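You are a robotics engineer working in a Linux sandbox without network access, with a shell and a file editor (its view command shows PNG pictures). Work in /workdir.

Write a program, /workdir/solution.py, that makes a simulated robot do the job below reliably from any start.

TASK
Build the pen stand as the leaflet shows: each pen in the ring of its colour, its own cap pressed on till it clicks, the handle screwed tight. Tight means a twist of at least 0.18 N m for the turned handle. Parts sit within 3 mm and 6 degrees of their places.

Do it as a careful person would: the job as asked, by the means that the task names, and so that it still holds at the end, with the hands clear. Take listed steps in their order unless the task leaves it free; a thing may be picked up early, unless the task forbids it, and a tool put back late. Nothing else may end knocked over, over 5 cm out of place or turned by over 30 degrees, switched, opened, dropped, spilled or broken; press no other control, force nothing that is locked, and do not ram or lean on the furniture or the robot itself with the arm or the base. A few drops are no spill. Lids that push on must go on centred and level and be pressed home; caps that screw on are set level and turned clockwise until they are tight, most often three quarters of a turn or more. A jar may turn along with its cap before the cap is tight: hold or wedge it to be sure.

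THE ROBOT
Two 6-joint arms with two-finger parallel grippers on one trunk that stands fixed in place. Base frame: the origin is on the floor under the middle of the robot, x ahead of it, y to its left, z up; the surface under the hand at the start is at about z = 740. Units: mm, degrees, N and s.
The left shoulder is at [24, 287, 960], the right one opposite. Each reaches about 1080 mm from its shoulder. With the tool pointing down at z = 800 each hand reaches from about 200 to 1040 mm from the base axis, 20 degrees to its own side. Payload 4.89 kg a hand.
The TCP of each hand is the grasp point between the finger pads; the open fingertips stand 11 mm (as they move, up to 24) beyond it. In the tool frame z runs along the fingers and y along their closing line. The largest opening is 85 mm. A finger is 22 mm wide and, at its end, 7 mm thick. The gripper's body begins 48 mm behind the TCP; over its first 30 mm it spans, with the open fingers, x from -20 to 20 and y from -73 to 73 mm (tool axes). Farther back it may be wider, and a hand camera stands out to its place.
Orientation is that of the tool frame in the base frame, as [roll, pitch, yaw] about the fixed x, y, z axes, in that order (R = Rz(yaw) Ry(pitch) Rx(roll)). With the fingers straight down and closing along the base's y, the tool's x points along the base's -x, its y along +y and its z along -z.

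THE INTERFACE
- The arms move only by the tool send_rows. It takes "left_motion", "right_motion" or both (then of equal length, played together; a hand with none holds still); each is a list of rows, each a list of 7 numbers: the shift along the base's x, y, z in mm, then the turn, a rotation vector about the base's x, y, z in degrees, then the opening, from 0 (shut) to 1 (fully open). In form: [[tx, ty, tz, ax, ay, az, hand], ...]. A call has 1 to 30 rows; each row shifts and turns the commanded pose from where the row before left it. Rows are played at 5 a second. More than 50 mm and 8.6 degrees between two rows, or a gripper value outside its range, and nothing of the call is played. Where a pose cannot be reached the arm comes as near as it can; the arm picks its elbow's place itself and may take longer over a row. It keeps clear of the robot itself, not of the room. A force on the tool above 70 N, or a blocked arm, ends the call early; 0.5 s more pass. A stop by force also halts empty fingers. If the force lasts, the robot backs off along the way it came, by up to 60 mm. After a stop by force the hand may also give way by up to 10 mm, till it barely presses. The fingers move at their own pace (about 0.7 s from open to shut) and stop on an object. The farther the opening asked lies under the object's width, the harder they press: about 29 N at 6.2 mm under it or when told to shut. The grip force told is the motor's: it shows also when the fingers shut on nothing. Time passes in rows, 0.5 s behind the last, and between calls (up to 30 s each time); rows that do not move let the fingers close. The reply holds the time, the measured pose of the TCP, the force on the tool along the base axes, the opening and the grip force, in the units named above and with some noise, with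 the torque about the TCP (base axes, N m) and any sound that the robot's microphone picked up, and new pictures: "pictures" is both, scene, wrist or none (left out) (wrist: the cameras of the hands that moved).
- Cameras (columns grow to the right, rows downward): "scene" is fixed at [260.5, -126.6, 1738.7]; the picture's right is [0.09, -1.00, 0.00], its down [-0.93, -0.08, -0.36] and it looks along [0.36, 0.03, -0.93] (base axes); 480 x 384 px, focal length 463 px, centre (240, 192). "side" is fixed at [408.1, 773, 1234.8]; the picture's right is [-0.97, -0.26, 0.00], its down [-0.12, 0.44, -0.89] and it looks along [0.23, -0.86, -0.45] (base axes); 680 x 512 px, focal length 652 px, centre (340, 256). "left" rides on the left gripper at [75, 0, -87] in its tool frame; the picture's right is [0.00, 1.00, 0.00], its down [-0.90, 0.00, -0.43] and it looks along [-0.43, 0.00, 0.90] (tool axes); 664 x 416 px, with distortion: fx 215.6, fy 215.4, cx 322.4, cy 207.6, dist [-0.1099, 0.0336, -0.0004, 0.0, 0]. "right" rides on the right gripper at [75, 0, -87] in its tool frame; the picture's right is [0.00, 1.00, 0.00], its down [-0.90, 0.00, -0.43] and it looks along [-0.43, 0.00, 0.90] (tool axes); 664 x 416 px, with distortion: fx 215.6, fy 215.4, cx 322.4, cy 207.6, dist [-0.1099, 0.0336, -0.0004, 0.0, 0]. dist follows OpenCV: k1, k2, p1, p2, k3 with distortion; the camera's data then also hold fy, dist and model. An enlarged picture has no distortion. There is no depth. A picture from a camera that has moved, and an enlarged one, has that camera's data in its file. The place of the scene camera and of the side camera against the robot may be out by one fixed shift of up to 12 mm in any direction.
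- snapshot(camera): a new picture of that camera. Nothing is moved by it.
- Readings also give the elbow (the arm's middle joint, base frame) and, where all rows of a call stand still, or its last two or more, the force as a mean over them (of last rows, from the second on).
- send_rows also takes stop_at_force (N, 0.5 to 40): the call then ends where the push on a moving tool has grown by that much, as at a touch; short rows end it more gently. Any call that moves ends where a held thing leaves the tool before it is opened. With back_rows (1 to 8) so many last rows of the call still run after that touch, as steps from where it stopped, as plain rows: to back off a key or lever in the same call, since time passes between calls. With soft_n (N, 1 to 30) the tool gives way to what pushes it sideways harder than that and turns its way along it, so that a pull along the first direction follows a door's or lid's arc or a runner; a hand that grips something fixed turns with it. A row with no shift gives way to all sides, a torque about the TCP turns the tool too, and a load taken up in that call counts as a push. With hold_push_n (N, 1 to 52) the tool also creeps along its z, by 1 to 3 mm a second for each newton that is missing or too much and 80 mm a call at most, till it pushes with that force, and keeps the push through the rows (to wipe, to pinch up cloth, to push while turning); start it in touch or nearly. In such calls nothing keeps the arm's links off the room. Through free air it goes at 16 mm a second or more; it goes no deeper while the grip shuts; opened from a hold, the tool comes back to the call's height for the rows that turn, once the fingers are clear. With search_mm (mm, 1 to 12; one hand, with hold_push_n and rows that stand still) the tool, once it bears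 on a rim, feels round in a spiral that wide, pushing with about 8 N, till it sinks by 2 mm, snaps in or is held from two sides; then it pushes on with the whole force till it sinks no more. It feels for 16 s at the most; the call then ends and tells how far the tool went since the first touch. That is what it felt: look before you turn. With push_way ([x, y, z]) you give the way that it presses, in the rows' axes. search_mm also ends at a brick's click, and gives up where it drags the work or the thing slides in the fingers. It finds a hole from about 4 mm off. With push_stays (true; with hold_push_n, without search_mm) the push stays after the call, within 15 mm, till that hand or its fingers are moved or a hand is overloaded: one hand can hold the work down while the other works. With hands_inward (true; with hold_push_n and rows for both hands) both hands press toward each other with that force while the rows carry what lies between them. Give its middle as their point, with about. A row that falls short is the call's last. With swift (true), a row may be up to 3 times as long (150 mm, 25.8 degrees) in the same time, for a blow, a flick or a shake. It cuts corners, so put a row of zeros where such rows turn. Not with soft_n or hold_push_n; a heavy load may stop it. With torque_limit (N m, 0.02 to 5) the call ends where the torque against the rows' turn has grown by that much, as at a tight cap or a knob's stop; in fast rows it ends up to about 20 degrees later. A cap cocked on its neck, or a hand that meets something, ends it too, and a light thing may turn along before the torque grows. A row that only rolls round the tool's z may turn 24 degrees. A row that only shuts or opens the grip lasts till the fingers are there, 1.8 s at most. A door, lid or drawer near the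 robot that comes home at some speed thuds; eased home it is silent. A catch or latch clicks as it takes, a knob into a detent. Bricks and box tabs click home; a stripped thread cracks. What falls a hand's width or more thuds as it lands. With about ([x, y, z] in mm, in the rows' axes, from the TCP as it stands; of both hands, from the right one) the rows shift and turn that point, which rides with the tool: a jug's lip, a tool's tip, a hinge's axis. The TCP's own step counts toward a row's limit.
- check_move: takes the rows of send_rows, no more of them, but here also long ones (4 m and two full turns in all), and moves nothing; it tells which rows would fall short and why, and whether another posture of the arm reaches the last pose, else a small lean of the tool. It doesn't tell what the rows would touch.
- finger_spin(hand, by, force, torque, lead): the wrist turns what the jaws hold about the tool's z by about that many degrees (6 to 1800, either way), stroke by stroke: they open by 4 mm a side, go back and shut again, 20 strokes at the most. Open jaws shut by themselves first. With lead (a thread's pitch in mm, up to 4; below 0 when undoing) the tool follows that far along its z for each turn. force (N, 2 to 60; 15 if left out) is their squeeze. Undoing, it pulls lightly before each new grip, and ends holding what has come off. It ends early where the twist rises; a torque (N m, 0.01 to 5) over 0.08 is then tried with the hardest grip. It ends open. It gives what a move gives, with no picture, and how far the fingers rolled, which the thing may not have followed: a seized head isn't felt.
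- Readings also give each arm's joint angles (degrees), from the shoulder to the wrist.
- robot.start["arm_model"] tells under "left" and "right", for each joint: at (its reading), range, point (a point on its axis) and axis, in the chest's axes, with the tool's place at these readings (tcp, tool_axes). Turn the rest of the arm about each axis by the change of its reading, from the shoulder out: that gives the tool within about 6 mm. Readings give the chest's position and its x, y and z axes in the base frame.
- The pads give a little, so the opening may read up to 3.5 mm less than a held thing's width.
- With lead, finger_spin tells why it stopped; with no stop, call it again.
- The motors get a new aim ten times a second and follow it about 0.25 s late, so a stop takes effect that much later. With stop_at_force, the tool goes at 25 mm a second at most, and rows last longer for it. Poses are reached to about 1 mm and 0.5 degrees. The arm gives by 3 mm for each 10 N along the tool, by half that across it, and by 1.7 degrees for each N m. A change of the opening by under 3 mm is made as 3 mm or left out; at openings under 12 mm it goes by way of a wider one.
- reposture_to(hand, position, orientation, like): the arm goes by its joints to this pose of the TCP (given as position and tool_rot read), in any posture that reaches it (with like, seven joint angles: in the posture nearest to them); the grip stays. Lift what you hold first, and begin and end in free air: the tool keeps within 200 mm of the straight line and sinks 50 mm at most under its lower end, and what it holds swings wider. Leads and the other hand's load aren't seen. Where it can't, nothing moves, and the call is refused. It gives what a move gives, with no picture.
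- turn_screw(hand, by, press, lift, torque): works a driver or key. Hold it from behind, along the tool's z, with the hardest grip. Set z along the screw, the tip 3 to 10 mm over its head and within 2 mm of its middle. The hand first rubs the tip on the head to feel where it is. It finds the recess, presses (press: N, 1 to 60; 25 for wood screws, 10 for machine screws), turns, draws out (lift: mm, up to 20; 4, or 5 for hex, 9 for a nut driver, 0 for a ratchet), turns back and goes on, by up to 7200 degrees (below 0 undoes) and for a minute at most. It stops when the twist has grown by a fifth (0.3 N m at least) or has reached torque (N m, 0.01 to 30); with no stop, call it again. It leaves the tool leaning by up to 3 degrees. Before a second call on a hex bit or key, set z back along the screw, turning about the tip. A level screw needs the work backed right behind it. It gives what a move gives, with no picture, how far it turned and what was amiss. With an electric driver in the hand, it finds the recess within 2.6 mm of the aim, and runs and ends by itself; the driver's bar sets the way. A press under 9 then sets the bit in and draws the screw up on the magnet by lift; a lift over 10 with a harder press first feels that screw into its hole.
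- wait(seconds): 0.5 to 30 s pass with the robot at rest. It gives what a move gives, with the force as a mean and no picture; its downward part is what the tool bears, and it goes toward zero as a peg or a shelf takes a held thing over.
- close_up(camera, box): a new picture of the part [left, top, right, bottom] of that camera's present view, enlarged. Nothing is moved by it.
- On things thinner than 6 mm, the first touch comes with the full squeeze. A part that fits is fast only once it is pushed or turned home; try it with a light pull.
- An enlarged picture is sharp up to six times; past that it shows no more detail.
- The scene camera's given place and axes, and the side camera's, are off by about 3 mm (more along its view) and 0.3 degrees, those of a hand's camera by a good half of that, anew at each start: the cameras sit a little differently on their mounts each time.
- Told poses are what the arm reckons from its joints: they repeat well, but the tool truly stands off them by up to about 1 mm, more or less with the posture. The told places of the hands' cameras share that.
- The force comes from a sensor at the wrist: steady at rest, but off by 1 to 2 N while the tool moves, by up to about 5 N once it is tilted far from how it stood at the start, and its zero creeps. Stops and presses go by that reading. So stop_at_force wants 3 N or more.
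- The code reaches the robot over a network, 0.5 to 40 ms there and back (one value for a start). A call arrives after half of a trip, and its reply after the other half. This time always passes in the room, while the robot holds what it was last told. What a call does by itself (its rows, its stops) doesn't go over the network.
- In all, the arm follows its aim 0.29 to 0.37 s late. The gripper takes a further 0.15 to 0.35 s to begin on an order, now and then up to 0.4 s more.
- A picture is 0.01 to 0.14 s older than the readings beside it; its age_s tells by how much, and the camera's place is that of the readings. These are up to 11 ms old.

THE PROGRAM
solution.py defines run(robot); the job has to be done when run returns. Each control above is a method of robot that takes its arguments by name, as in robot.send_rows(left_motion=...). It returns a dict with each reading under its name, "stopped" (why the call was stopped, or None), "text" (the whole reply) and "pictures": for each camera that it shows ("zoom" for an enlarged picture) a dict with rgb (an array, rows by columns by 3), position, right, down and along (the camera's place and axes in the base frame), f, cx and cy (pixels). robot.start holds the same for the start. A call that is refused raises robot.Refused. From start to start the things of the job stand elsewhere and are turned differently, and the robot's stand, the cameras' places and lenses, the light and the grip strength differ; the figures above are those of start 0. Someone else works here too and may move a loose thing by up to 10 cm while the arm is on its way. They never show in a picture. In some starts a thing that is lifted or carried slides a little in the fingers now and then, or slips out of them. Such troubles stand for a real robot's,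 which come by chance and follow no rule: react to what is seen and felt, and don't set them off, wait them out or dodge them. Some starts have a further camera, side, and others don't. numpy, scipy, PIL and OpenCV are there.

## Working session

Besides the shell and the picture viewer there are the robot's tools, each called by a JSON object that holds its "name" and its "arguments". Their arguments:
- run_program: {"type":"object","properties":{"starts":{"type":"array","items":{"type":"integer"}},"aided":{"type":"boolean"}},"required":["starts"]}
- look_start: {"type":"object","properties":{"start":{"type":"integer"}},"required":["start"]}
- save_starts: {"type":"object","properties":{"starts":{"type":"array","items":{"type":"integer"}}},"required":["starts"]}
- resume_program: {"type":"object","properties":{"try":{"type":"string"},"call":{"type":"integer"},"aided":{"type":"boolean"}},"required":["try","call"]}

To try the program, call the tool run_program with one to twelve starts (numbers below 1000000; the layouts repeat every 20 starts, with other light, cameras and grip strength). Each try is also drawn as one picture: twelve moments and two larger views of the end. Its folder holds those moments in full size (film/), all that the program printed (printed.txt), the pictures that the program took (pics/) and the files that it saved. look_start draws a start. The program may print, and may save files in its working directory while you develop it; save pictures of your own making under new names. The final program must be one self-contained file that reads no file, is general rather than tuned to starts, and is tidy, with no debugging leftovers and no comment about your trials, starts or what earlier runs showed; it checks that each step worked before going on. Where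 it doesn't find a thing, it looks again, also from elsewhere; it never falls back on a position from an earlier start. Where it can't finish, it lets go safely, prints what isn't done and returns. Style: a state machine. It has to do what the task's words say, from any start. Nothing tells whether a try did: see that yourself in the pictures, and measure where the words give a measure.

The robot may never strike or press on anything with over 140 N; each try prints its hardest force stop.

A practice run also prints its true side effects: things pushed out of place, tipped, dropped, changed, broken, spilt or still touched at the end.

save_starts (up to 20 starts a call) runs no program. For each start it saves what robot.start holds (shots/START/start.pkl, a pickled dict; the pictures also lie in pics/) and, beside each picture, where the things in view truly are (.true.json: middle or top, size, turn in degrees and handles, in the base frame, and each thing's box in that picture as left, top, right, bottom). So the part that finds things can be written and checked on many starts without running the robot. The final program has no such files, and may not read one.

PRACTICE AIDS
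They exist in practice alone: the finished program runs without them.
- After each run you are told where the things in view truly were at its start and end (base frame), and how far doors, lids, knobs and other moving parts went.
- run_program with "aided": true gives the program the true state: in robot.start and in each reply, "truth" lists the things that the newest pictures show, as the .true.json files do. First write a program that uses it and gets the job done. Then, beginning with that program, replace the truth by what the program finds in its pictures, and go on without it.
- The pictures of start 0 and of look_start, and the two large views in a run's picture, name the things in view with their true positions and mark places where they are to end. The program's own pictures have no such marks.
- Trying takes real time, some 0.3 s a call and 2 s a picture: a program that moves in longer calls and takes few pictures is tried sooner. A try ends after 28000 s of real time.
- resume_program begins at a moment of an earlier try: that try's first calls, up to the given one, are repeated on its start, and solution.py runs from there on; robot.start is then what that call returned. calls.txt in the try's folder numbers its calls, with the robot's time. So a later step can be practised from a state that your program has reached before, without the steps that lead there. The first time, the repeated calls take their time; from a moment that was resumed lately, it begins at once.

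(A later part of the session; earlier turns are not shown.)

```bash
cd /workdir; cat src/60_plan.py; cat src/20_camera.py
```

```text
# ------------------------------------------------------------------ planning

# What it counts against a grip to open less wide, and to have less room about the hand.
SLACK_COSTS = {6.0: 0.0, 4.0: 0.8, 2.5: 2.5, 1.5: 5.0}
ROOM_COSTS = {9.0: 0.0, 5.5: 0.5, 3.5: 1.5, 2.0: 4.0, 1.0: 8.0, 0.0: np.inf}
EASY = 5.0
HARD = 10.0


def backed(pose, distance):
    """A pose of the tool, drawn back along the fingers."""
    return pose[0] - pose[1][:, 2] * distance, pose[1]


def raised(pose, height):
    return pose[0] + UP * height, pose[1]


class Grasp:
    """A way to take a part: the hand's pose, what the fingers span and how far they open."""

    def __init__(self, cost, part, tip, axes, width):
        self.cost, self.part, self.width, self.opening = cost, part, width, width
        self.pose = tip - axes[:, 2] * tip_reach(width), axes

    def lead(self):
        """From how far back the hand comes in along its fingers."""
        return float(np.max((self.pose[0] - self.part.bounds(0)) @ self.pose[1][:, 2])
                     + tip_reach(self.width) + 14)

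    def room(self, relief):
        axes = self.pose[1]
        closing = [hand_pieces(int(round(width)))[side] for side in (0, 1)
                   for width in (self.width, (self.width + self.opening) / 2)]
        points = self.pose[0] + np.vstack([hand_points(self.opening), *closing]) @ axes.T
        room = relief.clearance(points)
        if room and axes[2, 2] > -0.995:
            for distance in np.linspace(0, self.lead(), 5)[1:]:
                room = min(room, relief.clearance(points - axes[:, 2] * distance))
        return room


def top_grasps(part):
    """Grips along a standing part."""
    for yaw, rise in itertools.product(range(-165, 166, 15), (0, 5)):
        axes = frame(part.axis, -heading(float(yaw)))
        tip = part.station(part.shape.grip - rise)
        yield Grasp(abs(yaw) / 90 + rise / 2, part, tip, axes, part.shape.width)


def side_grasps(part):
    """Grips across a part that leave its top end free for the other hand."""
    if abs(part.axis[2]) > 0.85:
        ways = [(0, down, -45 * np.sign(part.axis[2])) for down in heading(np.arange(0, 360, 30))]
    else:
        down = frame(part.axis, -UP)[:, 0]
        ways = [(abs(roll) / 10 + abs(pitch) / 15, turn(part.axis * roll) @ down, pitch)
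                for roll in (0, -8, 8, -16, 16, -25, 25) for pitch in (0, -10, 10, -20, -30)]
    radius = part.shape.radius(part.shape.hold)
    for (cost, down, pitch), flip in itertools.product(ways, (1, -1)):
        z = down * np.cos(np.radians(pitch)) + part.axis * np.sin(np.radians(pitch))
        axes = frame(z, flip * part.axis)
        cost += angle(z, -UP) / 25 + 0.3 * (1 + axes[0, 0])
        for shift, (depth, shallow) in itertools.product(
                (0, 3, -3, 6, -6, 9), ((0.7, 0), (0.45, 0.8), (0.25, 3))):
            tip = part.station(part.shape.hold + shift) + z * depth * radius
            yield Grasp(cost + abs(shift) / 4 + shallow, part, tip, axes, 2 * radius)


def end_grasps(part):
    """Grips on both ends of a short lying part."""
    down = frame(part.axis, -UP)[:, 0]
    for roll, skew, flip, shift, depth in itertools.product(
            (0, -15, 15, -30, 30), (0, -10, 10), (1, -1), (0, -6, 6, -9, 9), (6, 3, 0)):
        z = turn(part.axis * roll) @ down
        axes = frame(z, flip * np.cross(turn(z * skew) @ part.axis, z))
        cost = (1.5 + abs(roll) / 15 + abs(skew) / 6 + abs(shift) / 4 + (6 - depth) / 3
                + 0.3 * (1 + axes[0, 0]))
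        tip = part.centre + z * depth + axes[:, 0] * shift
        yield Grasp(cost, part, tip, axes, np.ptp(part.bounds(0) @ axes[:, 1]))


def grasps(part, shifting):
    """The grips that serve to fit a part, or those that serve to shift it."""
    if part.shape is SLEEVE and part.axis[2] > 0:
        part = part.reversed()
    if part.shape is DISC or part.standing():
        return list(top_grasps(part))
    if part.axis[2] > 0.85:
        return list(side_grasps(part)) if shifting else []
    found = list(side_grasps(part))
    if part.shape is SLEEVE or part.shape is CAP and shifting:
        found += side_grasps(part.reversed())
    if part.shape in (SLEEVE, CAP) and shifting:
        found += end_grasps(part)
    return found


Push = collections.namedtuple("Push", "cost start shift")


def pushes(part, way, distance):
    """Ways to push a lying part along with the shut fingers."""
    leans = [(0, np.eye(3))] + [(tilt / 12, turn(side * tilt)) for tilt in (14, 28)
                                for side in heading(bearing(way) + np.arange(0, 360, 45))]
    behind = np.max((part.centre - part.skin(7)) @ way) + 4
    for (cost, lean), yaw in itertools.product(leans, (0, 90, 180, 270)):
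        axes = lean @ downward(bearing(way) + yaw)
        pads = np.vstack(hand_pieces(0)[:2]) @ axes.T
        tips = pads[pads[:, 2] < pads[:, 2].min() + part.shape.radius(0) + 5]
        middle = np.append(tips.mean(0)[:2], tips[:, 2].min() + 4)
        place = part.centre - middle - way * (behind + np.max((tips - middle) @ way))
        cost += 3 + distance / 50 + 3 * (abs(way @ part.axis) < 0.5) + 0.3 * (1 + axes[0, 0])
        side = np.cross(UP, way) * (np.max((tips - middle) @ np.cross(UP, way)) - 1)
        for aside in (0, 1, -1):
            yield Push(cost + 1.5 * abs(aside), (place + side * aside, axes), way * (distance + 4))


class Planner:
    """Works out poses and ways from what is known of the scene. It moves nothing."""

    MARGIN = 14.0

    def __init__(self, rig, scene):
        self.rig, self.scene = rig, scene

    def park_pose(self, arm):
        """Aside from the work, with the stand in the camera's view."""
        place = self.scene.base.centre + [-10, 280 * arm.side, 215]
        return place, turn(-X * arm.side * 25) @ downward()

    def apart(self, arm, pose):
        """Whether the hand at this pose would be well clear of the other one."""
        other = self.rig.other(arm)
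        mine = pose[0] + arm.body()[::17] @ pose[1].T
        theirs = other.place + other.body()[::17] @ other.axes.T
        return np.linalg.norm(mine[:, None] - theirs, axis=-1).min() > 70

    def lack(self, relief, points):
        """How much higher points have to be to pass safely."""
        return self.MARGIN - float(relief.gaps(points, self.MARGIN).min())

    def cleared(self, arm, pose):
        """A pose, raised as far as it takes to be safe there."""
        relief = self.scene.relief(pose[0], 330, 4.0, self.scene.others())
        return raised(pose, max(self.lack(relief, pose[0] + arm.body() @ pose[1].T), 0))

    def route(self, arm, goal):
        """The corners of a safe way to a pose: up, across and down. None if it is out of reach."""
        if not arm.reaches(goal):
            return None
        start, body = arm.pose, arm.body()
        poses = [start] + arm.way(start, goal, arm.read("joint angles"), 12)[0]
        relief = self.scene.relief([start[0], goal[0]], 330, 4.0, self.scene.others())
        lacks = [(self.lack(relief, place + body @ axes.T), place[2]) for place, axes in poses]
        level = max((lack + z for lack, z in lacks if lack > 0), default=0)
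        turns = [raised(pose, level - pose[0][2]) for pose in (start, goal)
                 if level > pose[0][2] + 1]
        return turns if arm.reaches(*turns, goal) else None

    def look_poses(self, arm, part):
        """Poses for slanting views of a part, the best pair first."""
        others = self.scene.others(part)
        relief = self.scene.relief(part.centre, 420, 3.0, others)
        sights = part.bounds(0)[::5]
        sights = sights[sights[:, 2] >= part.centre[2] - 1]
        hand = self.scene.relief(part.centre, 420, 4.0, others + [part])
        slant = 0.8 if part.shape in (PEN, CAP) else 0.6
        first = bearing(part.axis) if abs(part.axis[2]) < 0.85 else 0.0
        options = []
        for offset in (38, -38, 142, -142, 75, -75, 105, -105):
            way = unit(UP + slant * heading(first + offset))
            cost = (1.2 if part.shape is CAP else 0.6) * (60 < abs(offset) < 120)
            poses = []
            for yaw, distance in itertools.product((0, 80, -80), (155, 185, 220, 260, 300)):
                axes = turn(align(-UP, -way)) @ downward(yaw)
                camera = part.centre + way * distance
                place = camera - axes @ arm.seat[0]
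                if self.lack(hand, place + arm.body() @ axes.T) < 0:
                    lines = sights + (camera - sights) * np.linspace(0.02, 0.8, 50)[:, None, None]
                    hidden = np.mean(relief.gaps(lines).min(0) < 0)
                    poses.append((cost + 4 * hidden + distance / 100 + abs(yaw) / 200, place, axes))
            for total, *pose in sorted(poses, key=lambda p: p[0])[:4]:
                if self.apart(arm, pose) and arm.reaches(raised(pose, 110), pose):
                    options.append((total + 0.4 * way[0], way, tuple(pose)))
                    break
        if len(options) < 2:
            raise Trouble(f"there is no place to look at the {part} from")
        options.sort(key=lambda option: option[0])
        pair = min(itertools.combinations(range(len(options)), 2), key=lambda ij: (
            options[ij[0]][0] + options[ij[1]][0]
            + self.pair_cost(part, options[ij[0]][1], options[ij[1]][1])))
        order = [*pair, *(i for i in range(len(options)) if i not in pair)]
        return [options[i][2] for i in order]

    @staticmethod
    def pair_cost(part, first, second):
        """What counts against two views that are too alike to tell how far the part is."""
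        baseline = length(np.cross(first - second, part.axis))
        both_ends = (first @ part.axis) * (second @ part.axis) < 0
        return 8 * max(0.6 - baseline, 0) + (0 if both_ends or part.shape is not CAP else 0.5)

    def best_grasp(self, part, obstacles, shifting=False, arm=None, good=0.0):
        """The easiest grip on a part, or the first good one, or None."""
        relief = self.scene.relief(part.centre, 260, 1.0, obstacles)
        relief.add_points(np.reshape(part.bumps, (-1, 3)))
        best, least = None, np.inf
        for grasp in sorted(grasps(part, shifting), key=lambda g: g.cost):
            if least <= max(grasp.cost, good):
                break
            option = None
            for slack, extra in SLACK_COSTS.items():
                if grasp.cost + extra < (option.cost if option else least):
                    trial = copy.copy(grasp)
                    trial.opening = grasp.width + 2 * slack
                    trial.cost += extra + ROOM_COSTS[trial.room(relief)]
                    if trial.cost < (option.cost if option else least):
                        option = trial
            if option and (arm is None or arm.reaches(backed(option.pose, 100), option.pose)):
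                best, least = option, option.cost
        return best

    def grasp_cost(self, part, obstacles, shifting=False):
        """How hard a part is to take among these obstacles."""
        obstacles = [p for p in obstacles if p is not part]
        grasp = self.best_grasp(part, obstacles, shifting, good=EASY / 2)
        if grasp is None:
            return np.inf
        spine = part.centre + part.axis * np.linspace(part.shape.top, part.shape.foot, 30)[:, None]
        above = Relief(spine, 10, 1.0, 0.0)
        for other in obstacles:
            above.add_points(other.skin())
        return grasp.cost + 10 * (above.gaps(spine[3:-3], 2.0).min() < 0)

    def best_push(self, part, arm=None):
        """The easiest push that takes a lying part to where it can be gripped, or None."""
        obstacles, options = self.scene.others(part), []
        relief = self.scene.relief(part.centre, 400, 1.0, obstacles)
        relief.add_points(np.reshape(part.bumps, (-1, 3)))
        spine = part.station(np.linspace(part.shape.top + 6, part.shape.foot - 6, 9)[:, None])
        lying = part.shape is not DISC and abs(part.axis[2]) < 0.5
        for way in heading(bearing(part.axis) + np.arange(0, 360, 90)) if lying else ():
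            for distance in (25, 45, 70, 100, 135):
                steps = way * np.linspace(0, distance, 21)[:, None, None]
                if relief.gaps(spine + steps[1:], 5.0).min() < part.shape.radius(0) - 4:
                    break
                after = self.grasp_cost(part.moved(way * distance, np.eye(3)), obstacles, True)
                options += [push._replace(cost=push.cost + after / 2)
                            for push in pushes(part, way, distance) if after < HARD]
                if after < EASY / 2:
                    break
        best, least = None, np.inf
        for cost, (place, axes), shift in sorted(options, key=lambda push: push.cost):
            if cost < least:
                points = hand_points(0) @ axes.T + np.linspace(place, place + shift, 6)[:, None]
                cost += ROOM_COSTS[relief.clearance(np.vstack(points))]
            if cost < least and (arm is None or arm.reaches((place + UP * 100, axes),
                                                            (place + shift, axes))):
                best, least = Push(cost, (place, axes), shift), cost
        return best

    def shift_cost(self, part):
        """How hard a part is to move out of its place, by a grip or else by a push."""
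        cost = self.grasp_cost(part, self.scene.others(), True)
        push = self.best_push(part) if cost >= HARD else None
        return min(cost, push.cost) if push else cost

    def with_stand_full(self):
        """The pens and caps as they will stand, and the other parts as they lie now."""
        full = [self.scene.home(p) for p in self.scene.parts if p.shape is not HANDLE]
        return full, [p for p in self.scene.others(*self.scene.done) if p.shape in (CAP, HANDLE)]

    def hemmed_in(self):
        """The parts that could not be taken well with the stand full, and their neighbours."""
        full, left = self.with_stand_full()
        while True:
            free = [p for p in left if (p.shape is CAP or len(left) == 1)
                    and self.grasp_cost(p, full + left) < EASY]
            if not free:
                break
            left = [p for p in left if p not in free]
        return [p for p in left if p.shape is CAP or self.grasp_cost(p, full) >= EASY
                or any(length(p.centre - q.centre) < 85 for q in left if q is not p)]

    def free_pose(self, arm, part):
        """A pose that sets the load down where it is in no way and easy to take again."""
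        full, lying = self.with_stand_full()
        load, present = arm.held(), self.scene.others(part)
        upright = arm.load.axis[2] > 0.85
        spots = level_grid((-170, -330), (130, 340), 20, TABLE_LEVEL).reshape(-1, 3)
        spots += self.scene.base.centre
        relief = self.scene.relief(spots, 330, 2.0, present)
        options = []
        for spot in spots[(spots[:, 1] - self.scene.base.centre[1]) * arm.side > 0]:
            reach = 14 + (max(p[:, 1].max() for p in part.shape.pieces) if upright
                          else part.shape.foot)
            ground = -relief.gaps(level_grid(spot - reach, spot + reach, 3, 0))
            if np.ptp(ground) < 1 and ground.max() < self.scene.level(TRAY_LEVEL) + 2:
                near = max(170 - length((spot - self.scene.base.centre)[:2]), 0)
                options.append((length(spot - load.centre) + 3 * near, spot[:2], ground.max()))
        level = turn(align(load.axis, -UP if upright else load.axis * [1, 1, 0])) @ arm.axes
        for _, spot, ground in sorted(options, key=lambda option: option[0]):
            for spin in (0, 45, -45, 90, -90):
                axes = turn(UP * spin) @ level
                points = np.vstack([arm.load.skin(), hand_points(arm.width)]) @ axes.T
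                place = np.append(spot - (axes @ arm.load.centre)[:2], ground - points[:, 2].min())
                hand = place + UP * 2 + hand_points(arm.width + 16) @ axes.T
                there = arm.load.moved(place, axes)
                if (relief.clearance(hand) > 5 and arm.reaches(raised((place, axes), 60))
                        and self.grasp_cost(there, [p for p in full + lying if p is not part]
                                            if part.shape in (CAP, HANDLE) else present) < EASY):
                    return place, axes
        raise Trouble(f"there is no free spot for the {part}")

    @staticmethod
    def taking_pose(giver):
        """Where the other hand grips, along the part, what the giver holds out to it."""
        part = giver.held()
        pads = giver.place + hand_pieces(int(round(giver.width)))[0] @ giver.axes.T
        stations = (pads - part.centre) @ part.axis
        aside = np.abs((pads - part.centre) @ np.cross(part.axis, giver.axes[:, 1]))
        station = min(part.shape.grip, stations[aside < part.shape.width / 2 + 12].min() - 2)
        if station < part.shape.grip - 10:
            raise Trouble(f"too little of the {part} is free to take it over")
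        axes = frame(part.axis, giver.axes[:, 1] * -np.sign(giver.axes[0, 1]))
        return backed((part.station(station), axes), tip_reach(part.shape.width))

    def giving_pose(self, giver):
        """Where the giver holds its load out: low over the table, in front of the tray."""
        load, taker, base = giver.load, self.rig.other(giver), self.scene.base.centre
        axes = frame(-UP, Y * giver.side) @ frame(UP + load.axis, load.axis - UP).T
        relief = self.scene.relief(base - X * 190, 420, 4.0, self.scene.others())
        options = []
        for x, y in itertools.product((-190, -160, -220, -130), (0, -50, 50)):
            place = base + [x, y, TABLE_LEVEL] - axes @ load.centre
            part = load.moved(place, axes)
            taking = backed((part.station(load.shape.grip), frame(part.axis, -X)), 24)
            points = np.vstack([place + giver.body() @ axes.T,
                                taking[0] + hand_points(50) @ taking[1].T])
            for extra in (4, 50):
                height = self.lack(relief, points) + extra
                cost = height + abs(x + 190) / 2 + abs(y) / 4
                options.append((cost, raised((place, axes), height), raised(taking, height)))
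        for _, giving, taking in sorted(options, key=lambda option: option[0]):
            if (giver.reaches(raised(giving, 100), giving, backed(giving, 60))
                    and taker.reaches(backed(taking, 70), taking)):
                return giving
        raise Trouble("the hands cannot meet")

    def seat_pose(self, arm, part, yaw):
        """The pose of the hand that has its load at the part's place in the stand."""
        axes = downward(yaw) @ turn(align(arm.load.axis, UP))
        if arm.load.mark is not None:
            spin = wrap(self.scene.base.phase - bearing(axes @ arm.load.mark), RING_STEP)
            axes = turn(UP * spin) @ axes
        return self.scene.home(part).centre - axes @ arm.load.centre, axes

    def seat_yaw(self, arm, part):
        """The yaw of the hand that leaves it most room at the part's place."""
        around = [p for p in self.scene.others() if p.colour != part.colour or p.shape is not PEN]
        relief = self.scene.relief(self.scene.base.centre, 300, 1.5, around)
        best, least = None, np.inf
        for yaw in sorted(range(-120, 121, 10), key=abs):
            pose = self.seat_pose(arm, part, yaw)
            points = pose[0] + np.vstack([hand_points(arm.width + w) for w in (0, 12)]) @ pose[1].T
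            cost = abs(yaw) / 120 + ROOM_COSTS[relief.clearance(points)]
            if cost < least and arm.reaches(raised(pose, 120), pose):
                best, least = yaw, cost
        if best is None:
            raise Trouble(f"the hand has no room at the place of the {part}")
        return best


# ------------------------------------------------------------------ cameras

class View:
    """A picture with the camera that took it."""

    def __init__(self, picture, eye):
        self.eye = eye
        self.rgb = np.asarray(picture["rgb"], np.uint8)
        self.size = np.array(self.rgb.shape[1::-1])
        self.focal = np.array([picture["f"], picture.get("fy", picture["f"])], float)
        self.centre = np.array([picture["cx"], picture["cy"]], float) - 0.5
        self.dist = np.array(picture.get("dist", np.zeros(5)), float)
        self.told_place = np.array(picture["position"], float)
        self.told_axes = frame(picture["along"], picture["right"])
        self.smooth = cv2.GaussianBlur(np.float32(self.rgb), (0, 0), 0.7)
        self.tones = None
        self.masks = {}
        self.doubt = 0.4  # by how many mm all of the picture may be off
        self.open = np.ones(self.rgb.shape[:2], np.uint8)
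        self.correct()

    def correct(self):
        """Applies what is known about the errors of the camera's mount and of its arm."""
        self.place = self.told_place + self.told_axes @ self.eye.mount[:3] + self.eye.offset
        self.axes = self.told_axes @ turn(self.eye.mount[3:])

    def project(self, points):
        q = (np.asarray(points, float) - self.place) @ self.axes
        n = q[..., :2] / np.maximum(q[..., 2:], 1.0)
        if self.dist.any():
            k1, k2, p1, p2, k3 = self.dist
            x, y = n[..., 0], n[..., 1]
            r2 = np.minimum(x * x + y * y, 9.0)
            gain = 1 + r2 * (k1 + r2 * (k2 + r2 * k3))
            n = np.stack([x * gain + 2 * p1 * x * y + p2 * (r2 + 2 * x * x),
                          y * gain + p1 * (r2 + 2 * y * y) + 2 * p2 * x * y], -1)
        return np.clip(n * self.focal + self.centre, -9000, 9000)

    def rays(self, pixels):
        matrix = np.array([[self.focal[0], 0, self.centre[0]],
                           [0, self.focal[1], self.centre[1]], [0, 0, 1]])
        pixels = np.asarray(pixels, float).reshape(-1, 1, 2)
        n = cv2.undistortPointsIter(pixels, matrix, self.dist, None, None, (3, 30, 1e-9))
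        return unit(np.column_stack([n[:, 0], np.ones(len(n))]) @ self.axes.T)

    def on_level(self, pixels, z):
        rays = self.rays(pixels)
        return self.place + rays * ((z - self.place[2]) / np.minimum(rays[:, 2:], -0.05))

    def scale(self, points):
        """About how many pixels a millimetre spans at these points."""
        points = np.asarray(points, float)
        side = unit(np.cross(points - self.place, self.axes[:, 1]))
        rise = unit(np.cross(points - self.place, side))
        here = self.project(points)
        return np.sqrt(np.linalg.norm(self.project(points + side) - here, axis=-1)
                       * np.linalg.norm(self.project(points + rise) - here, axis=-1)) + 1e-6

    def mask(self, colour):
        """How surely each pixel has the colour."""
        if self.tones is None:
            self.tones = balanced_tones(self.smooth, self.eye.gains)
        if colour not in self.masks:
            self.masks[colour] = likeness(self.tones, colour)
        return self.masks[colour]

    def hull(self, points):
        """The outline of a convex thing in the picture; empty if it is behind the camera."""
        points = points[(points - self.place) @ self.axes[:, 2] > 15]
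        if len(points) < 3:
            return np.zeros((0, 2), np.float32)
        return cv2.convexHull(np.float32(self.project(points)))[:, 0]

    def fill(self, image, points, value):
        """Paints the outline of a convex thing into an image of this view."""
        hull = self.hull(points)
        if len(hull):
            cv2.fillConvexPoly(image, np.int32(np.rint(hull)), value)

    def leave_out_hand(self, place, axes, width):
        for piece in hand_pieces(int(round(width)))[:5]:
            self.fill(self.open, place + piece @ axes.T, 0)
        self.open[:2] = self.open[-2:] = self.open[:, :2] = self.open[:, -2:] = 0

    def without(self, outlines):
        """The open part of the picture, but for some convex things."""
        image = self.open.copy()
        for points in outlines:
            self.fill(image, points, 0)
        return image

    def shows(self, pixels):
        """Which pixels are in the picture and not behind the camera's own hand."""
        inside = np.all((pixels >= 0) & (pixels <= self.size - 1), axis=-1)
        return inside & (sample(self.open, pixels) > 0)


def sample(image, pixels):
    """The image's values at pixels, an array of any shape that ends in (column, row)."""
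    shape = pixels.shape[:-1]
    flat = pixels.reshape(-1, 2).astype(np.float32)
    count = len(flat)
    flat = np.pad(flat, ((0, -count % 512 if count else 512), (0, 0))).reshape(-1, 512, 2)
    values = cv2.remap(image, flat, None, cv2.INTER_LINEAR, borderMode=cv2.BORDER_REPLICATE)
    return values.reshape((-1,) + image.shape[2:])[:count].reshape(shape + image.shape[2:])


class Eye:
    """A camera, with the corrections and the colours that were learnt for it."""

    def __init__(self):
        self.mount = np.zeros(6)
        self.offset = np.zeros(3)
        self.gains = np.ones(3)
```

```bash
cd /workdir; cat runs/031_start212/printed.txt; echo ------; cat runs/031_start217/printed.txt; echo; cat dev/t32.py; cat dev/run.py; cat dev/stub.py; sed -n 1,200p dev/b.py
```

```text
the sleeve is in its place
the disc is in its place
insert: the fingers span 11.6 mm, not the red pen
insert: the fingers span 11.6 mm, not the red pen
insert: the fingers span 11.6 mm, not the red pen
the orange pen is in its place
the yellow pen is in its place
the green pen is in its place
the blue pen is in its place
the purple pen is in its place
the pink pen is in its place
insert: the red pen is blocked 31 mm above its seat
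insert: the hand has no room at the place of the red pen
insert: the hand has no room at the place of the red pen
not done: red pen, red cap, orange cap, yellow cap, green cap, blue cap, purple cap, pink cap, handle
------
the sleeve is in its place
the disc is in its place
the red pen is in its place
the orange pen is in its place
the yellow pen is in its place
the green pen is in its place
insert: the blue pen is blocked 72 mm above its seat
insert: the left hand did not get to [646.  55. 914.]
insert: the stand is not seen in its place
set_aside: the left arm was stopped: stopped in row 5 (left hand): the force on the tool changed by as much as was asked; the commanded pose now lies on the row's line, as far along as the tool got
insert: the stand is not seen in its place
insert: the stand is not seen in its place
not done: blue pen, purple pen, pink pen, red cap, orange cap, yellow cap, green cap, blue cap, purple cap, pink cap, handle

from b import *
d=sys.argv[1]
fs=[glob.glob(f'/workdir/runs/{d}/pics/{int(n):03d}_*.png')[0] for n in sys.argv[2:]]
mont([cv2.imread(f)[:,:,::-1] for f in fs],3,w=560,h=350,tags=[os.path.basename(f) for f in fs])
"""dev: runs the job with logging"""
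from b import *
import b,time,traceback
from wrap import Spy
Shape.__reduce__=lambda s:s.name.upper()
Shape.__module__='b'
def go(robot,resume=None,stop=None,drops=None,seed=0):
    s=Spy(robot); log=s.log
    if resume:
        j,name=pickle.load(open(resume,'rb')); j.rig.robot=s; j.rig.readings.update({k:v for k,v in robot.start.items() if k!='pictures'}); first=getattr(j,name); s.n=int(os.path.basename(resume).split('_')[0])
        for a in j.rig.arms:
            if a.lens and isinstance(a.lens['rgb'],tuple): a.lens['rgb']=np.zeros(a.lens['rgb'],np.uint8)
    else: j=Job(s); first=j.find_base
    f=lambda v:str(np.round(np.asarray(v,float),1).tolist()).replace(' ','')
    def truth(p):
        for t in s.truth.values():
            q=true_part(t) if any(k in t['name'] for k in('pen','disc','sleeve')) else None
            if q is not None and str(q)==str(p): return q,t
        return None,None
    def err(p):
        q,t=truth(p)
        if q is None or p.centre is None: return ''
        a=angle(p.axis,q.axis); a=min(a,180-a) if p.shape is SLEEVE else a
        m=' mark %.1f'%wrap(bearing(p.mark)-t['yaw']-270,RING_STEP) if p.mark is not None else ''
        return f'err {f(p.centre-q.centre)} {a:.0f}deg'+m
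    def patch(cls,name,after):
        fn=getattr(cls,name)
        def g(self,*a,**k):
            r=fn(self,*a,**k); after(self,r,*a,**k); return r
        setattr(cls,name,g)
    hol=lambda p,v:' hollow '+f([-9 if h is None else h*10 for h in (p.hollowness(v,1),p.hollowness(v,-1))]) if p.shape is CAP else ''
    patch(Scene,'update',lambda sc,r,v:(log('  update missing',*r,'|',*[f'{p}:{err(p)}' for p in sc.loose() if p.centre is not None and truth(p)[0] is not None and length(p.centre-truth(p)[0].centre)>5]),
        pickle.dump(dict(eyes={a.name:vars(a.eye) for a in j.rig.arms},base=vars(sc.base),names=sc.ring_names),open('state.pkl','wb')) if not os.path.exists('state.pkl') else 0))
    patch(Scene,'study',lambda sc,r,p,v:r or log('  study',r,len(v),err(p),hol(p,v)))
    patch(Part,'orient',lambda p,r,v:log('  study',r,len(v),err(p),hol(p,v)))
    patch(Part,'hole_mark',lambda p,r,v:s.tag.startswith('turn_disc') and log('  mark %.1f clar %.1f'%(wrap(bearing(r[0])-j.scene.base.phase,RING_STEP),r[1])))
    patch(Scene,'shift_of',lambda sc,r,p,v:log('  shift',None if r is None else f(r),'cost %.1f open %.1f'%(j.grasp.cost,j.grasp.opening),'tilt %.0f'%angle(j.grasp.pose[1][:,2],-UP)))
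    patch(Scene,'track_base',lambda sc,r,v,c:r or log('  base not tracked'))
    patch(Scene,'seek_base',lambda sc,r,v:r and log('  base moved',f(sc.base.centre),'%.1f'%sc.base.phase))
    def inpl(sc,r,p,v,*a):
        if a and not r: return
        if p.shape is DISC: m=p.hole_mark(v); log('  mark %.1f clar %.1f'%(wrap(bearing(m[0])-sc.base.phase,RING_STEP),m[1]))
        if not r or a or p.shape in(DISC,HANDLE): log('  in_place',r,p,err(sc.home(p)))
    patch(Scene,'in_place',inpl)
    ml=Job.measure_load
    def measure(self,v):
        a=self.arm; b4=a.load; e0=err(a.held()); r=ml(self,v)
        log('  load',a.load is not b4,'q%.2f'%a.load.quality(),'d',f(a.load.centre-b4.centre),'%.0fdeg'%angle(a.load.axis,b4.axis),'before',e0,'after',err(a.held()),hol(a.held(),v) if a.load.axis[2]<.8 else ''); return r
    Job.measure_load=measure
    def felt(rig,r,arm,pose,*a,**k):
        d=arm.place-pose[0]
        if r or length(d)>1.5: log('  feel',r,f(d),'F',f(arm.read('force')))
    patch(Rig,'feel',felt)
    def called(rig,r,control,**k):
        t=r.get('text','')
        if 'heard' in t: log('  HEARD',t[t.index('heard')+6:].split('\n')[0][:60])
        if 'out of reach' in t: log('  REACH',t[t.index('out of reach'):].split('\n')[0][:160])
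        if r.get('stopped') and k.get('stop_at_force',10)==10: log('  STOP',control,str(r['stopped'])[:160])
        if control=='finger_spin': log('  spin',r.get('fingers rolled'),r.get('strokes'),f(j.arm.place-j.scene.base.centre))
    patch(Rig,'call',called)
    if drops:
        rng=np.random.default_rng([seed,int(abs(robot.start['left_position'][0]*100)),int(robot.start['pictures']['scene']['rgb'].sum()%100003) if 'scene' in robot.start['pictures'] else 0])
        todo={str(n):rng.uniform(*r) for n,r,p in drops if rng.random()<p}; log('drops',{k:round(v) for k,v in todo.items()}); play=Rig.play
        Job.TRIES_IN_ALL=60
        def dropping(rig,arm,rows,**o):
            k=str(j.part)
            if arm.load is not None and k in todo and o.get('stop_at_force',10)==10 and 'hold_push_n' not in o and not j.shifting:
                d=np.cumsum([length(r[:3]) for r in rows])
                if d[-1]>todo[k]:
                    i=int(np.argmax(d>todo.pop(k))); w=(arm.width+14)/85
                    r=play(rig,arm,[list(x) for x in rows[:max(i-1,0)]]+[list(x[:6])+[w] for x in (rows+arm.still(3))[max(i-1,0):i+2]])
                    log('  DROP',k,f(arm.held().centre-j.scene.base.centre))
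                    r=play(rig,arm,arm.still(2)); return dict(r,stopped='injected drop')
                todo[k]-=d[-1]
            return play(rig,arm,rows,**o)
        Rig.play=dropping
    os.makedirs('states',exist_ok=True)
    class Stop(Exception): pass
    for name in 'find_base calibrate survey choose inspect plan nudge pick set_aside hand_over insert turn_disc press screw release verify final_check recover give_up'.split():
        def make(name,fn):
            def state(self):
                s.tag=name+' '+str(self.part)
                r=self.rig.robot; self.rig.robot=None; lens=[a.lens for a in self.rig.arms]; self.rig.readings.pop('pictures',None)
                for a in self.rig.arms:
                    if a.lens: a.lens=dict(a.lens,rgb=np.shape(a.lens['rgb']))
                if name in('survey','choose','pick','hand_over','insert','verify','final_check','recover','screw'):
                    import zlib; pickle.dump((self,name),open(f'states/{s.n}_{name}.pkl','wb'))
                self.rig.robot=r
                for a,l in zip(self.rig.arms,lens): a.lens=l
                if name not in("choose","release","plan"): log(f"{name} {self.part if name!='survey' else ''}{' SHIFT' if self.shifting else ''} #{s.n} t{self.rig.readings['t']:.0f} r{time.time()-s.t0:.0f}")
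                if stop and stop(self,name): raise Stop
                try: return fn(self)
                except Trouble as e: log('  TROUBLE',e); raise
            state.__name__=name; return state
        setattr(Job,name,make(name,getattr(Job,name)))
    j.find_base0=None
    try:
        if resume: j.find_base=getattr(j,first.__name__)
        j.run()
    except Stop: pass
    except Exception: log(traceback.format_exc()); raise
    finally: s.save()

def some(pen=.4,cap=.35,other=.5,far=0):
    return [('sleeve',(far*400,500),other),('disc',(far*450,550),other),('handle',(far*600,750),other)]+[(c+' pen',(far*300,380),pen) for c in COLOURS]+[(c+' cap',(far*600,700),cap) for c in COLOURS]
import sys; sys.path.insert(0,'/workdir/dev')
from run import go
def run(robot): go(robot)
"""dev: loads the program's source files as one module"""
import glob,json,pickle,sys,os
_src=''.join(open(f).read() for f in sorted(glob.glob('/workdir/src/*.py')))
os.makedirs('/tmp/ps',exist_ok=True); _fn='/tmp/ps/ps%d.py'%os.getpid(); open(_fn,'w').write(_src)
exec(compile(_src,_fn,'exec'))
def shot_truth(S):
    T={}
    for f in glob.glob(f'/workdir/shots/{S}/pics/*.true.json'):
        j=json.load(open(f)); L=j if isinstance(j,list) else j.get('things',j)
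        for t in L: T[t['name']]=t
    return T
def mont(ims,cols,out='/workdir/v/a.png',w=None,h=None,tags=None):
    w=w or max(i.shape[1] for i in ims); h=h or int(max(i.shape[0]*w/i.shape[1] for i in ims)); o=[]
    for k,i in enumerate(ims):
        if i.ndim==2: i=np.dstack([i]*3)
        if i.dtype!=np.uint8: i=np.uint8(np.clip(i*255.,0,255))
        sc=min(w/i.shape[1],h/i.shape[0]); j=cv2.resize(i,None,fx=sc,fy=sc,interpolation=cv2.INTER_AREA if sc<1 else cv2.INTER_LINEAR)[:h,:w]
        c=np.zeros((h,w,3),np.uint8); c[:j.shape[0],:j.shape[1]]=j
        if tags: cv2.putText(c,str(tags[k]),(4,14),0,.45,(255,255,255),1)
        o.append(c)
    o+=[o[0]*0]*(-len(o)%cols)
    cv2.imwrite(out,np.vstack([np.hstack(o[i:i+cols]) for i in range(0,len(o),cols)])[:,:,::-1])
np.set_printoptions(precision=2,suppress=True,linewidth=170)
def load(run):
    if not os.path.isdir(run): run=sorted(glob.glob(f'/workdir/runs/{run}'))[-1]
    L=pickle.load(open(run+'/log.pkl','rb'))
    for e in L: e['pic']['rgb']=cv2.imdecode(e['pic']['rgb'],-1)
    return L
def calibrated(run):
    """loads a survey run with calibrated cameras"""
    L=load(run); eyes={n:Eye() for n in ('left','right','scene')}
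    for e in L: e['v']=View(e['pic'],eyes[e['cam']])
    _,B,ph=spot_base(L[0]['v'],775); out={}
    for n in ('left','right'):
        vs=[e['v'] for e in L if e['tag']=='cal' and e['cam']==n]
        out[n]=Base(B,ph).fitted(vs,calibrate=True); names,eyes[n].gains=name_rings(np.median([out[n].ring_colours(v) for v in vs],0))
    mid=(out['left'].centre+out['right'].centre)/2
    for n in out: eyes[n].offset=mid-out[n].centre
    for e in L:
        e['v'].correct(); c=e['cam']; st=e['state']
        if c!='scene':
            r,p,y=st[c+'_tool_rot']; e['v'].leave_out_hand(np.array(st[c+'_position'])+eyes[c].offset,turn(UP*y)@turn(Y*p)@turn(X*r),st[c+'_grip_width'])
    return L,eyes,Base(mid,(out['left'].phase+out['right'].phase)/2),out

def paint(v,extra=('brown',)):
    im=np.zeros(v.rgb.shape,np.float32)+v.rgb.mean(-1,keepdims=True)*.25
    pal=dict(RING_RGB,brown=(200,200,200),wood=(90,80,40),white=(0,200,200))
    for c in (*COLOURS,*extra):
        m=v.mask(c)[...,None]; im=im*(1-m)+m*np.minimum(np.array(pal[c])*1.27,255)
    return im.astype(np.uint8)
def rect(v,o,ex,ey,xr,yr,s=4,grid=10,lab=20):
    xs=np.arange(xr[0]*s,xr[1]*s)/s; ys=np.arange(yr[1]*s,yr[0]*s,-1)/s
    P=np.array(o,float)+xs[None,:,None]*np.array(ex,float)+ys[:,None,None]*np.array(ey,float)
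    im=sample(v.rgb,v.project(P)).copy()
    if grid:
        o2=im.copy()
        for x in range(int(np.ceil(xr[0]/grid))*grid,xr[1],grid): cv2.line(o2,(int((x-xr[0])*s),0),(int((x-xr[0])*s),len(ys)),(255,255,255),1)
        for y in range(int(np.ceil(yr[0]/grid))*grid,yr[1],grid): cv2.line(o2,(0,int((yr[1]-y)*s)),(len(xs),int((yr[1]-y)*s)),(255,255,255),1)
        im=cv2.addWeighted(im,.8,o2,.2,0)
        for x in range(int(np.ceil(xr[0]/lab))*lab,xr[1],lab): cv2.putText(im,str(x),(int((x-xr[0])*s)+1,10),0,.35,(0,0,255),1)
        for y in range(int(np.ceil(yr[0]/lab))*lab,yr[1],lab): cv2.putText(im,str(y),(0,int((yr[1]-y)*s)-1),0,.35,(0,0,255),1)
    return im
def stack(ims,out='/workdir/v/a.png'):
    w=max(i.shape[1] for i in ims); cv2.imwrite(out,np.vstack([np.pad(i,((0,3),(0,w-i.shape[1]),(0,0))) for i in ims])[:,:,::-1])

def true_part(t):
    n=t['name']; sh=CAP if 'cap' in n else PEN if 'pen' in n else DISC if 'disc' in n else SLEEVE
    p=Part(sh,n.split()[0] if sh in(CAP,PEN) else 'brown'); k=np.radians(t.get('tilt',0))
    a=heading(t['yaw']+90.)*np.sin(k)-UP*np.cos(k)
    return p.at(np.array(t['centre'])-(a*2.5 if sh is DISC else 0),a)
def draw(v,parts,im=None,col=(0,255,255)):
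    im=v.rgb.copy() if im is None else im
    for p in parts:
        P,_=p.outline(v)
        for u in v.project(P): cv2.circle(im,(int(round(u[0]*8)),int(round(u[1]*8))),6,col,-1,cv2.LINE_AA,3)
    return im

def surveyed(run):
    """loads a run with its calibration"""
    if not os.path.isdir(run): run=sorted(glob.glob(f'/workdir/runs/{run}'))[-1]
    L=load(run); st=pickle.load(open(run+'/state.pkl','rb')); eyes={n:Eye() for n in ('left','right','scene')}
    for n,d in st['eyes'].items(): vars(eyes[n]).update(d)
    for e in L:
        c=e['cam']; s=e['state']; e['v']=View(e['pic'],eyes[c]); e['pose']={}
        for h in('left','right'):
            r,p,y=s[h+'_tool_rot']; e['pose'][h]=np.array(s[h+'_position'])+eyes[h].offset,turn(UP*y)@turn(Y*p)@turn(X*r)
        if c!='scene': e['v'].leave_out_hand(*e['pose'][c],s[c+'_grip_width'])
    sc=Scene(Base(**st['base'])); sc.ring_names=st['names']
    return L,sc,int(run.split('start')[-1]),st
SURVEYS=sorted(glob.glob('/workdir/runs/01[67]_start*'))
Shape.__reduce__=lambda s:s.name.upper()
def job_at(run,pat,k=-1):
    d=sorted(glob.glob(f'/workdir/runs/{run}'))[-1]
    f=sorted(glob.glob(f'{d}/states/{pat}.pkl'),key=lambda p:int(os.path.basename(p).split('_')[0]))[k]
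    return pickle.load(open(f,'rb'))[0],int(os.path.basename(f).split('_')[0])
def view_of(j,e):
    j.rig.readings.update(e['state']); a=[a for a in j.rig.arms if a.name==e['cam']][0]
    v=a.view(e['pic']); o=j.rig.other(a); v.leave_out_hand(*o.pose,o.width); v.n=e['n']; return v
def true_of(e,p):
    for t in e['truth'].values():
        if any(k in t['name'] for k in('pen','disc','sleeve')) and str(true_part(t))==str(p): return true_part(t)
def dots(v,p,covers=(),im=None,reach=2):
    im=v.rgb.copy() if im is None else im; pts,nr,scl,out=p.edges(v,reach,covers)
    for q,o in zip(v.project(pts),out): cv2.circle(im,tuple(np.int32(q)),2,(0,255,0) if abs(o)<1 else (255,0,0),-1)
    return im
```

```bash
cd /workdir; ls runs/031_start212/pics | grep png | sed -n 100,200p | tr '\n' ' '; echo; head -5 runs/031_start212/calls.txt; wc -l runs/031_start212/calls.txt
```

```text
303_zoom.png 306_zoom.png 311_zoom.png 312_zoom.png 320_zoom.png 321_zoom.png 323_zoom.png 325_zoom.png 327_zoom.png 329_zoom.png 333_zoom.png 339_zoom.png 340_zoom.png 349_zoom.png 350_zoom.png 
1 0.1 s snapshot
2 0.1 s snapshot
3 0.1 s snapshot
4 2.3 s send_rows
5 5.4 s send_rows
340 runs/031_start212/calls.txt
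```

```bash
cd /workdir; ls runs/031_start212/pics | grep png | tr '\n' ' '; cd dev; python t32.py 031_start212 122 123 128 129 133 134 138 139 
```

```text
000_left.png 000_right.png 000_scene.png 000_side.png 001_scene.png 002_left.png 003_right.png 007_zoom.png 009_zoom.png 012_zoom.png 014_zoom.png 017_zoom.png 019_zoom.png 023_zoom.png 025_zoom.png 028_zoom.png 030_zoom.png 033_zoom.png 035_zoom.png 037_zoom.png 038_zoom.png 041_right.png 043_right.png 046_right.png 048_right.png 050_right.png 053_left.png 055_left.png 058_left.png 060_left.png 062_left.png 065_zoom.png 068_zoom.png 072_zoom.png 085_zoom.png 087_zoom.png 089_zoom.png 095_zoom.png 096_zoom.png 106_zoom.png 107_zoom.png 111_zoom.png 113_zoom.png 115_zoom.png 122_zoom.png 123_zoom.png 128_zoom.png 129_zoom.png 133_zoom.png 134_zoom.png 138_zoom.png 139_zoom.png 141_zoom.png 144_zoom.png 147_zoom.png 154_zoom.png 155_zoom.png 160_zoom.png 161_zoom.png 165_zoom.png 166_zoom.png 168_zoom.png 169_zoom.png 182_zoom.png 184_zoom.png 186_zoom.png 192_zoom.png 193_zoom.png 201_zoom.png 202_zoom.png 204_zoom.png 206_zoom.png 210_zoom.png 215_zoom.png 216_zoom.png 231_zoom.png 232_zoom.png 235_zoom.png 237_zoom.png 239_zoom.png 245_zoom.png 246_zoom.png 254_zoom.png 255_zoom.png 257_zoom.png 259_zoom.png 262_zoom.png 268_zoom.png 269_zoom.png 277_zoom.png 278_zoom.png 280_zoom.png 282_zoom.png 284_zoom.png 290_zoom.png 291_zoom.png 298_zoom.png 299_zoom.png 301_zoom.png 303_zoom.png 306_zoom.png 311_zoom.png 312_zoom.png 320_zoom.png 321_zoom.png 323_zoom.png 325_zoom.png 327_zoom.png 329_zoom.png 333_zoom.png 339_zoom.png 340_zoom.png 349_zoom.png 350_zoom.png 
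```

View /workdir/v/a.png

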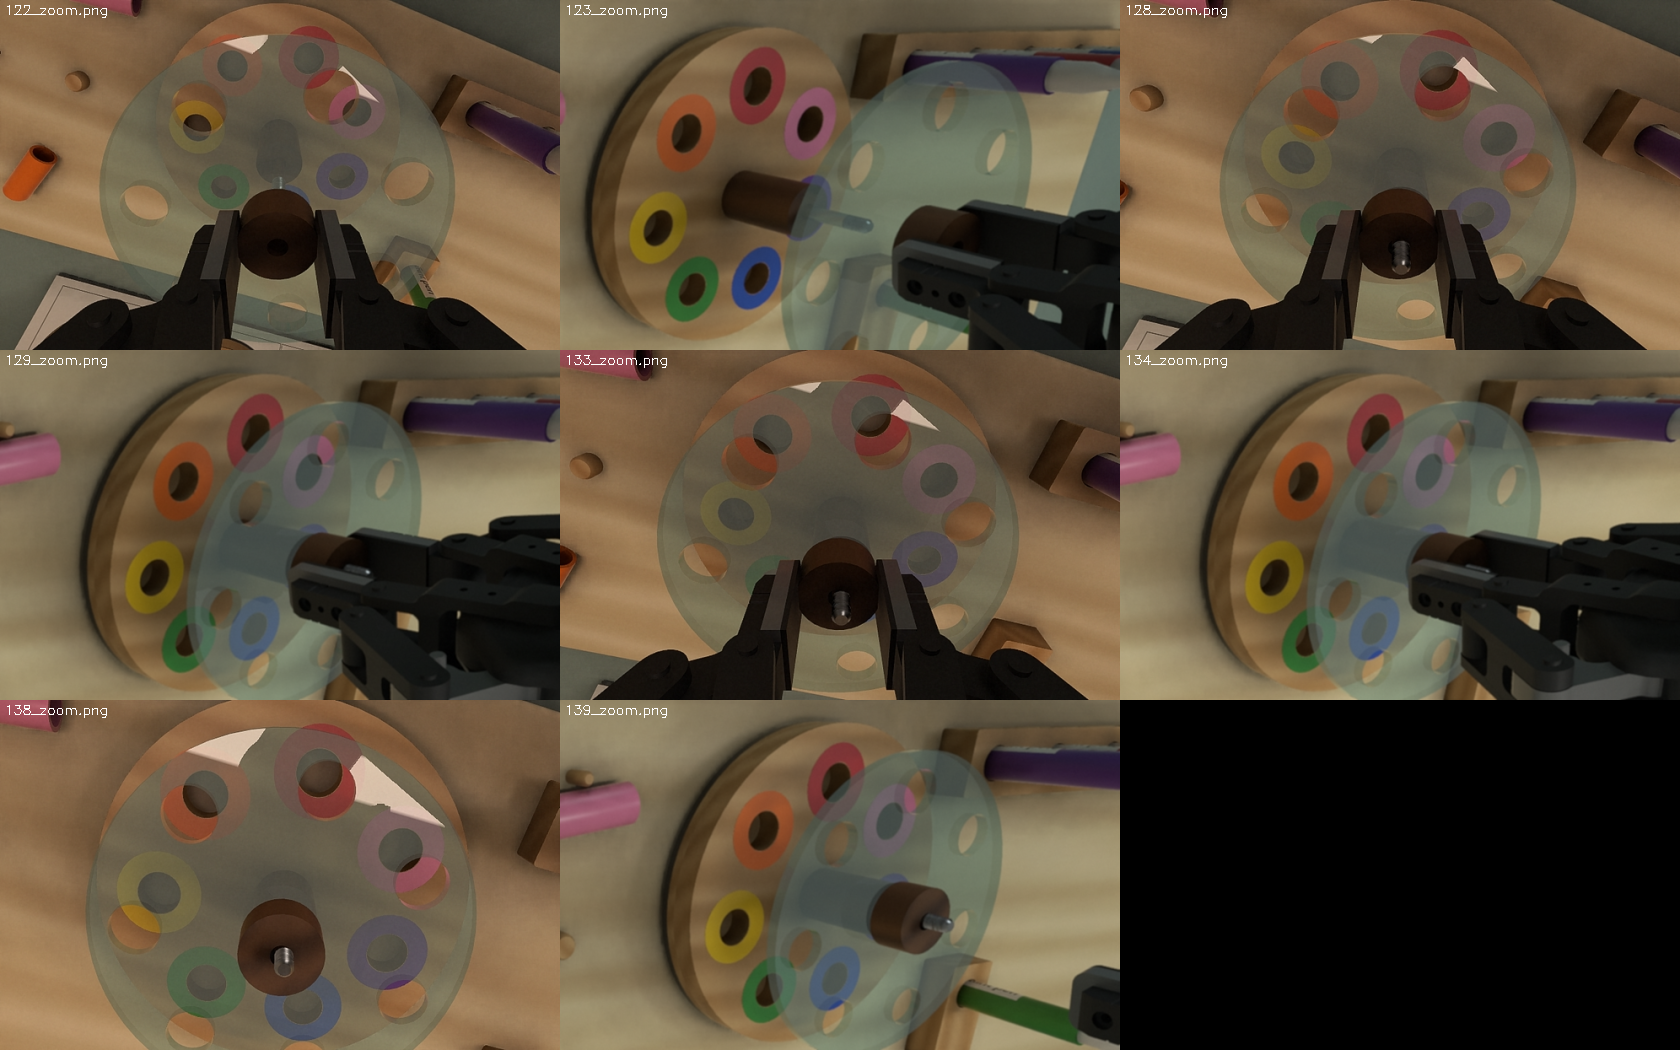

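```bash
cd /workdir/dev; python t32.py 031_start212 147 154 155 160 161 165 166 168 169 303 306 311; sed -n 140,182p ../runs/031_start212/calls.txt | tr '\n' ';'
```

```text
140 218.2 s close_up;141 219.8 s send_rows;142 219.8 s close_up;143 219.9 s close_up;144 221.3 s send_rows;145 223.8 s send_rows;146 224.9 s send_rows;147 227.2 s send_rows;148 228.3 s send_rows;149 231.0 s send_rows;150 232.5 s send_rows;151 234.0 s send_rows;152 238.1 s send_rows;153 239.8 s send_rows;154 239.8 s close_up;155 242.0 s send_rows;156 242.0 s close_up;157 244.7 s send_rows;158 244.8 s close_up;159 251.1 s send_rows;160 252.8 s send_rows;161 254.3 s send_rows;162 257.4 s send_rows;163 257.4 s close_up;164 257.4 s close_up;165 258.8 s send_rows;166 260.1 s send_rows;167 266.1 s send_rows;168 267.6 s send_rows;169 269.1 s send_rows;170 270.4 s send_rows;171 270.4 s close_up;172 270.4 s close_up;173 273.7 s send_rows;174 273.7 s close_up;175 276.1 s send_rows;176 276.1 s close_up;177 280.5 s send_rows;178 281.8 s send_rows;179 281.8 s close_up;180 288.2 s send_rows;181 289.9 s send_rows;182 291.4 s send_rows;
```

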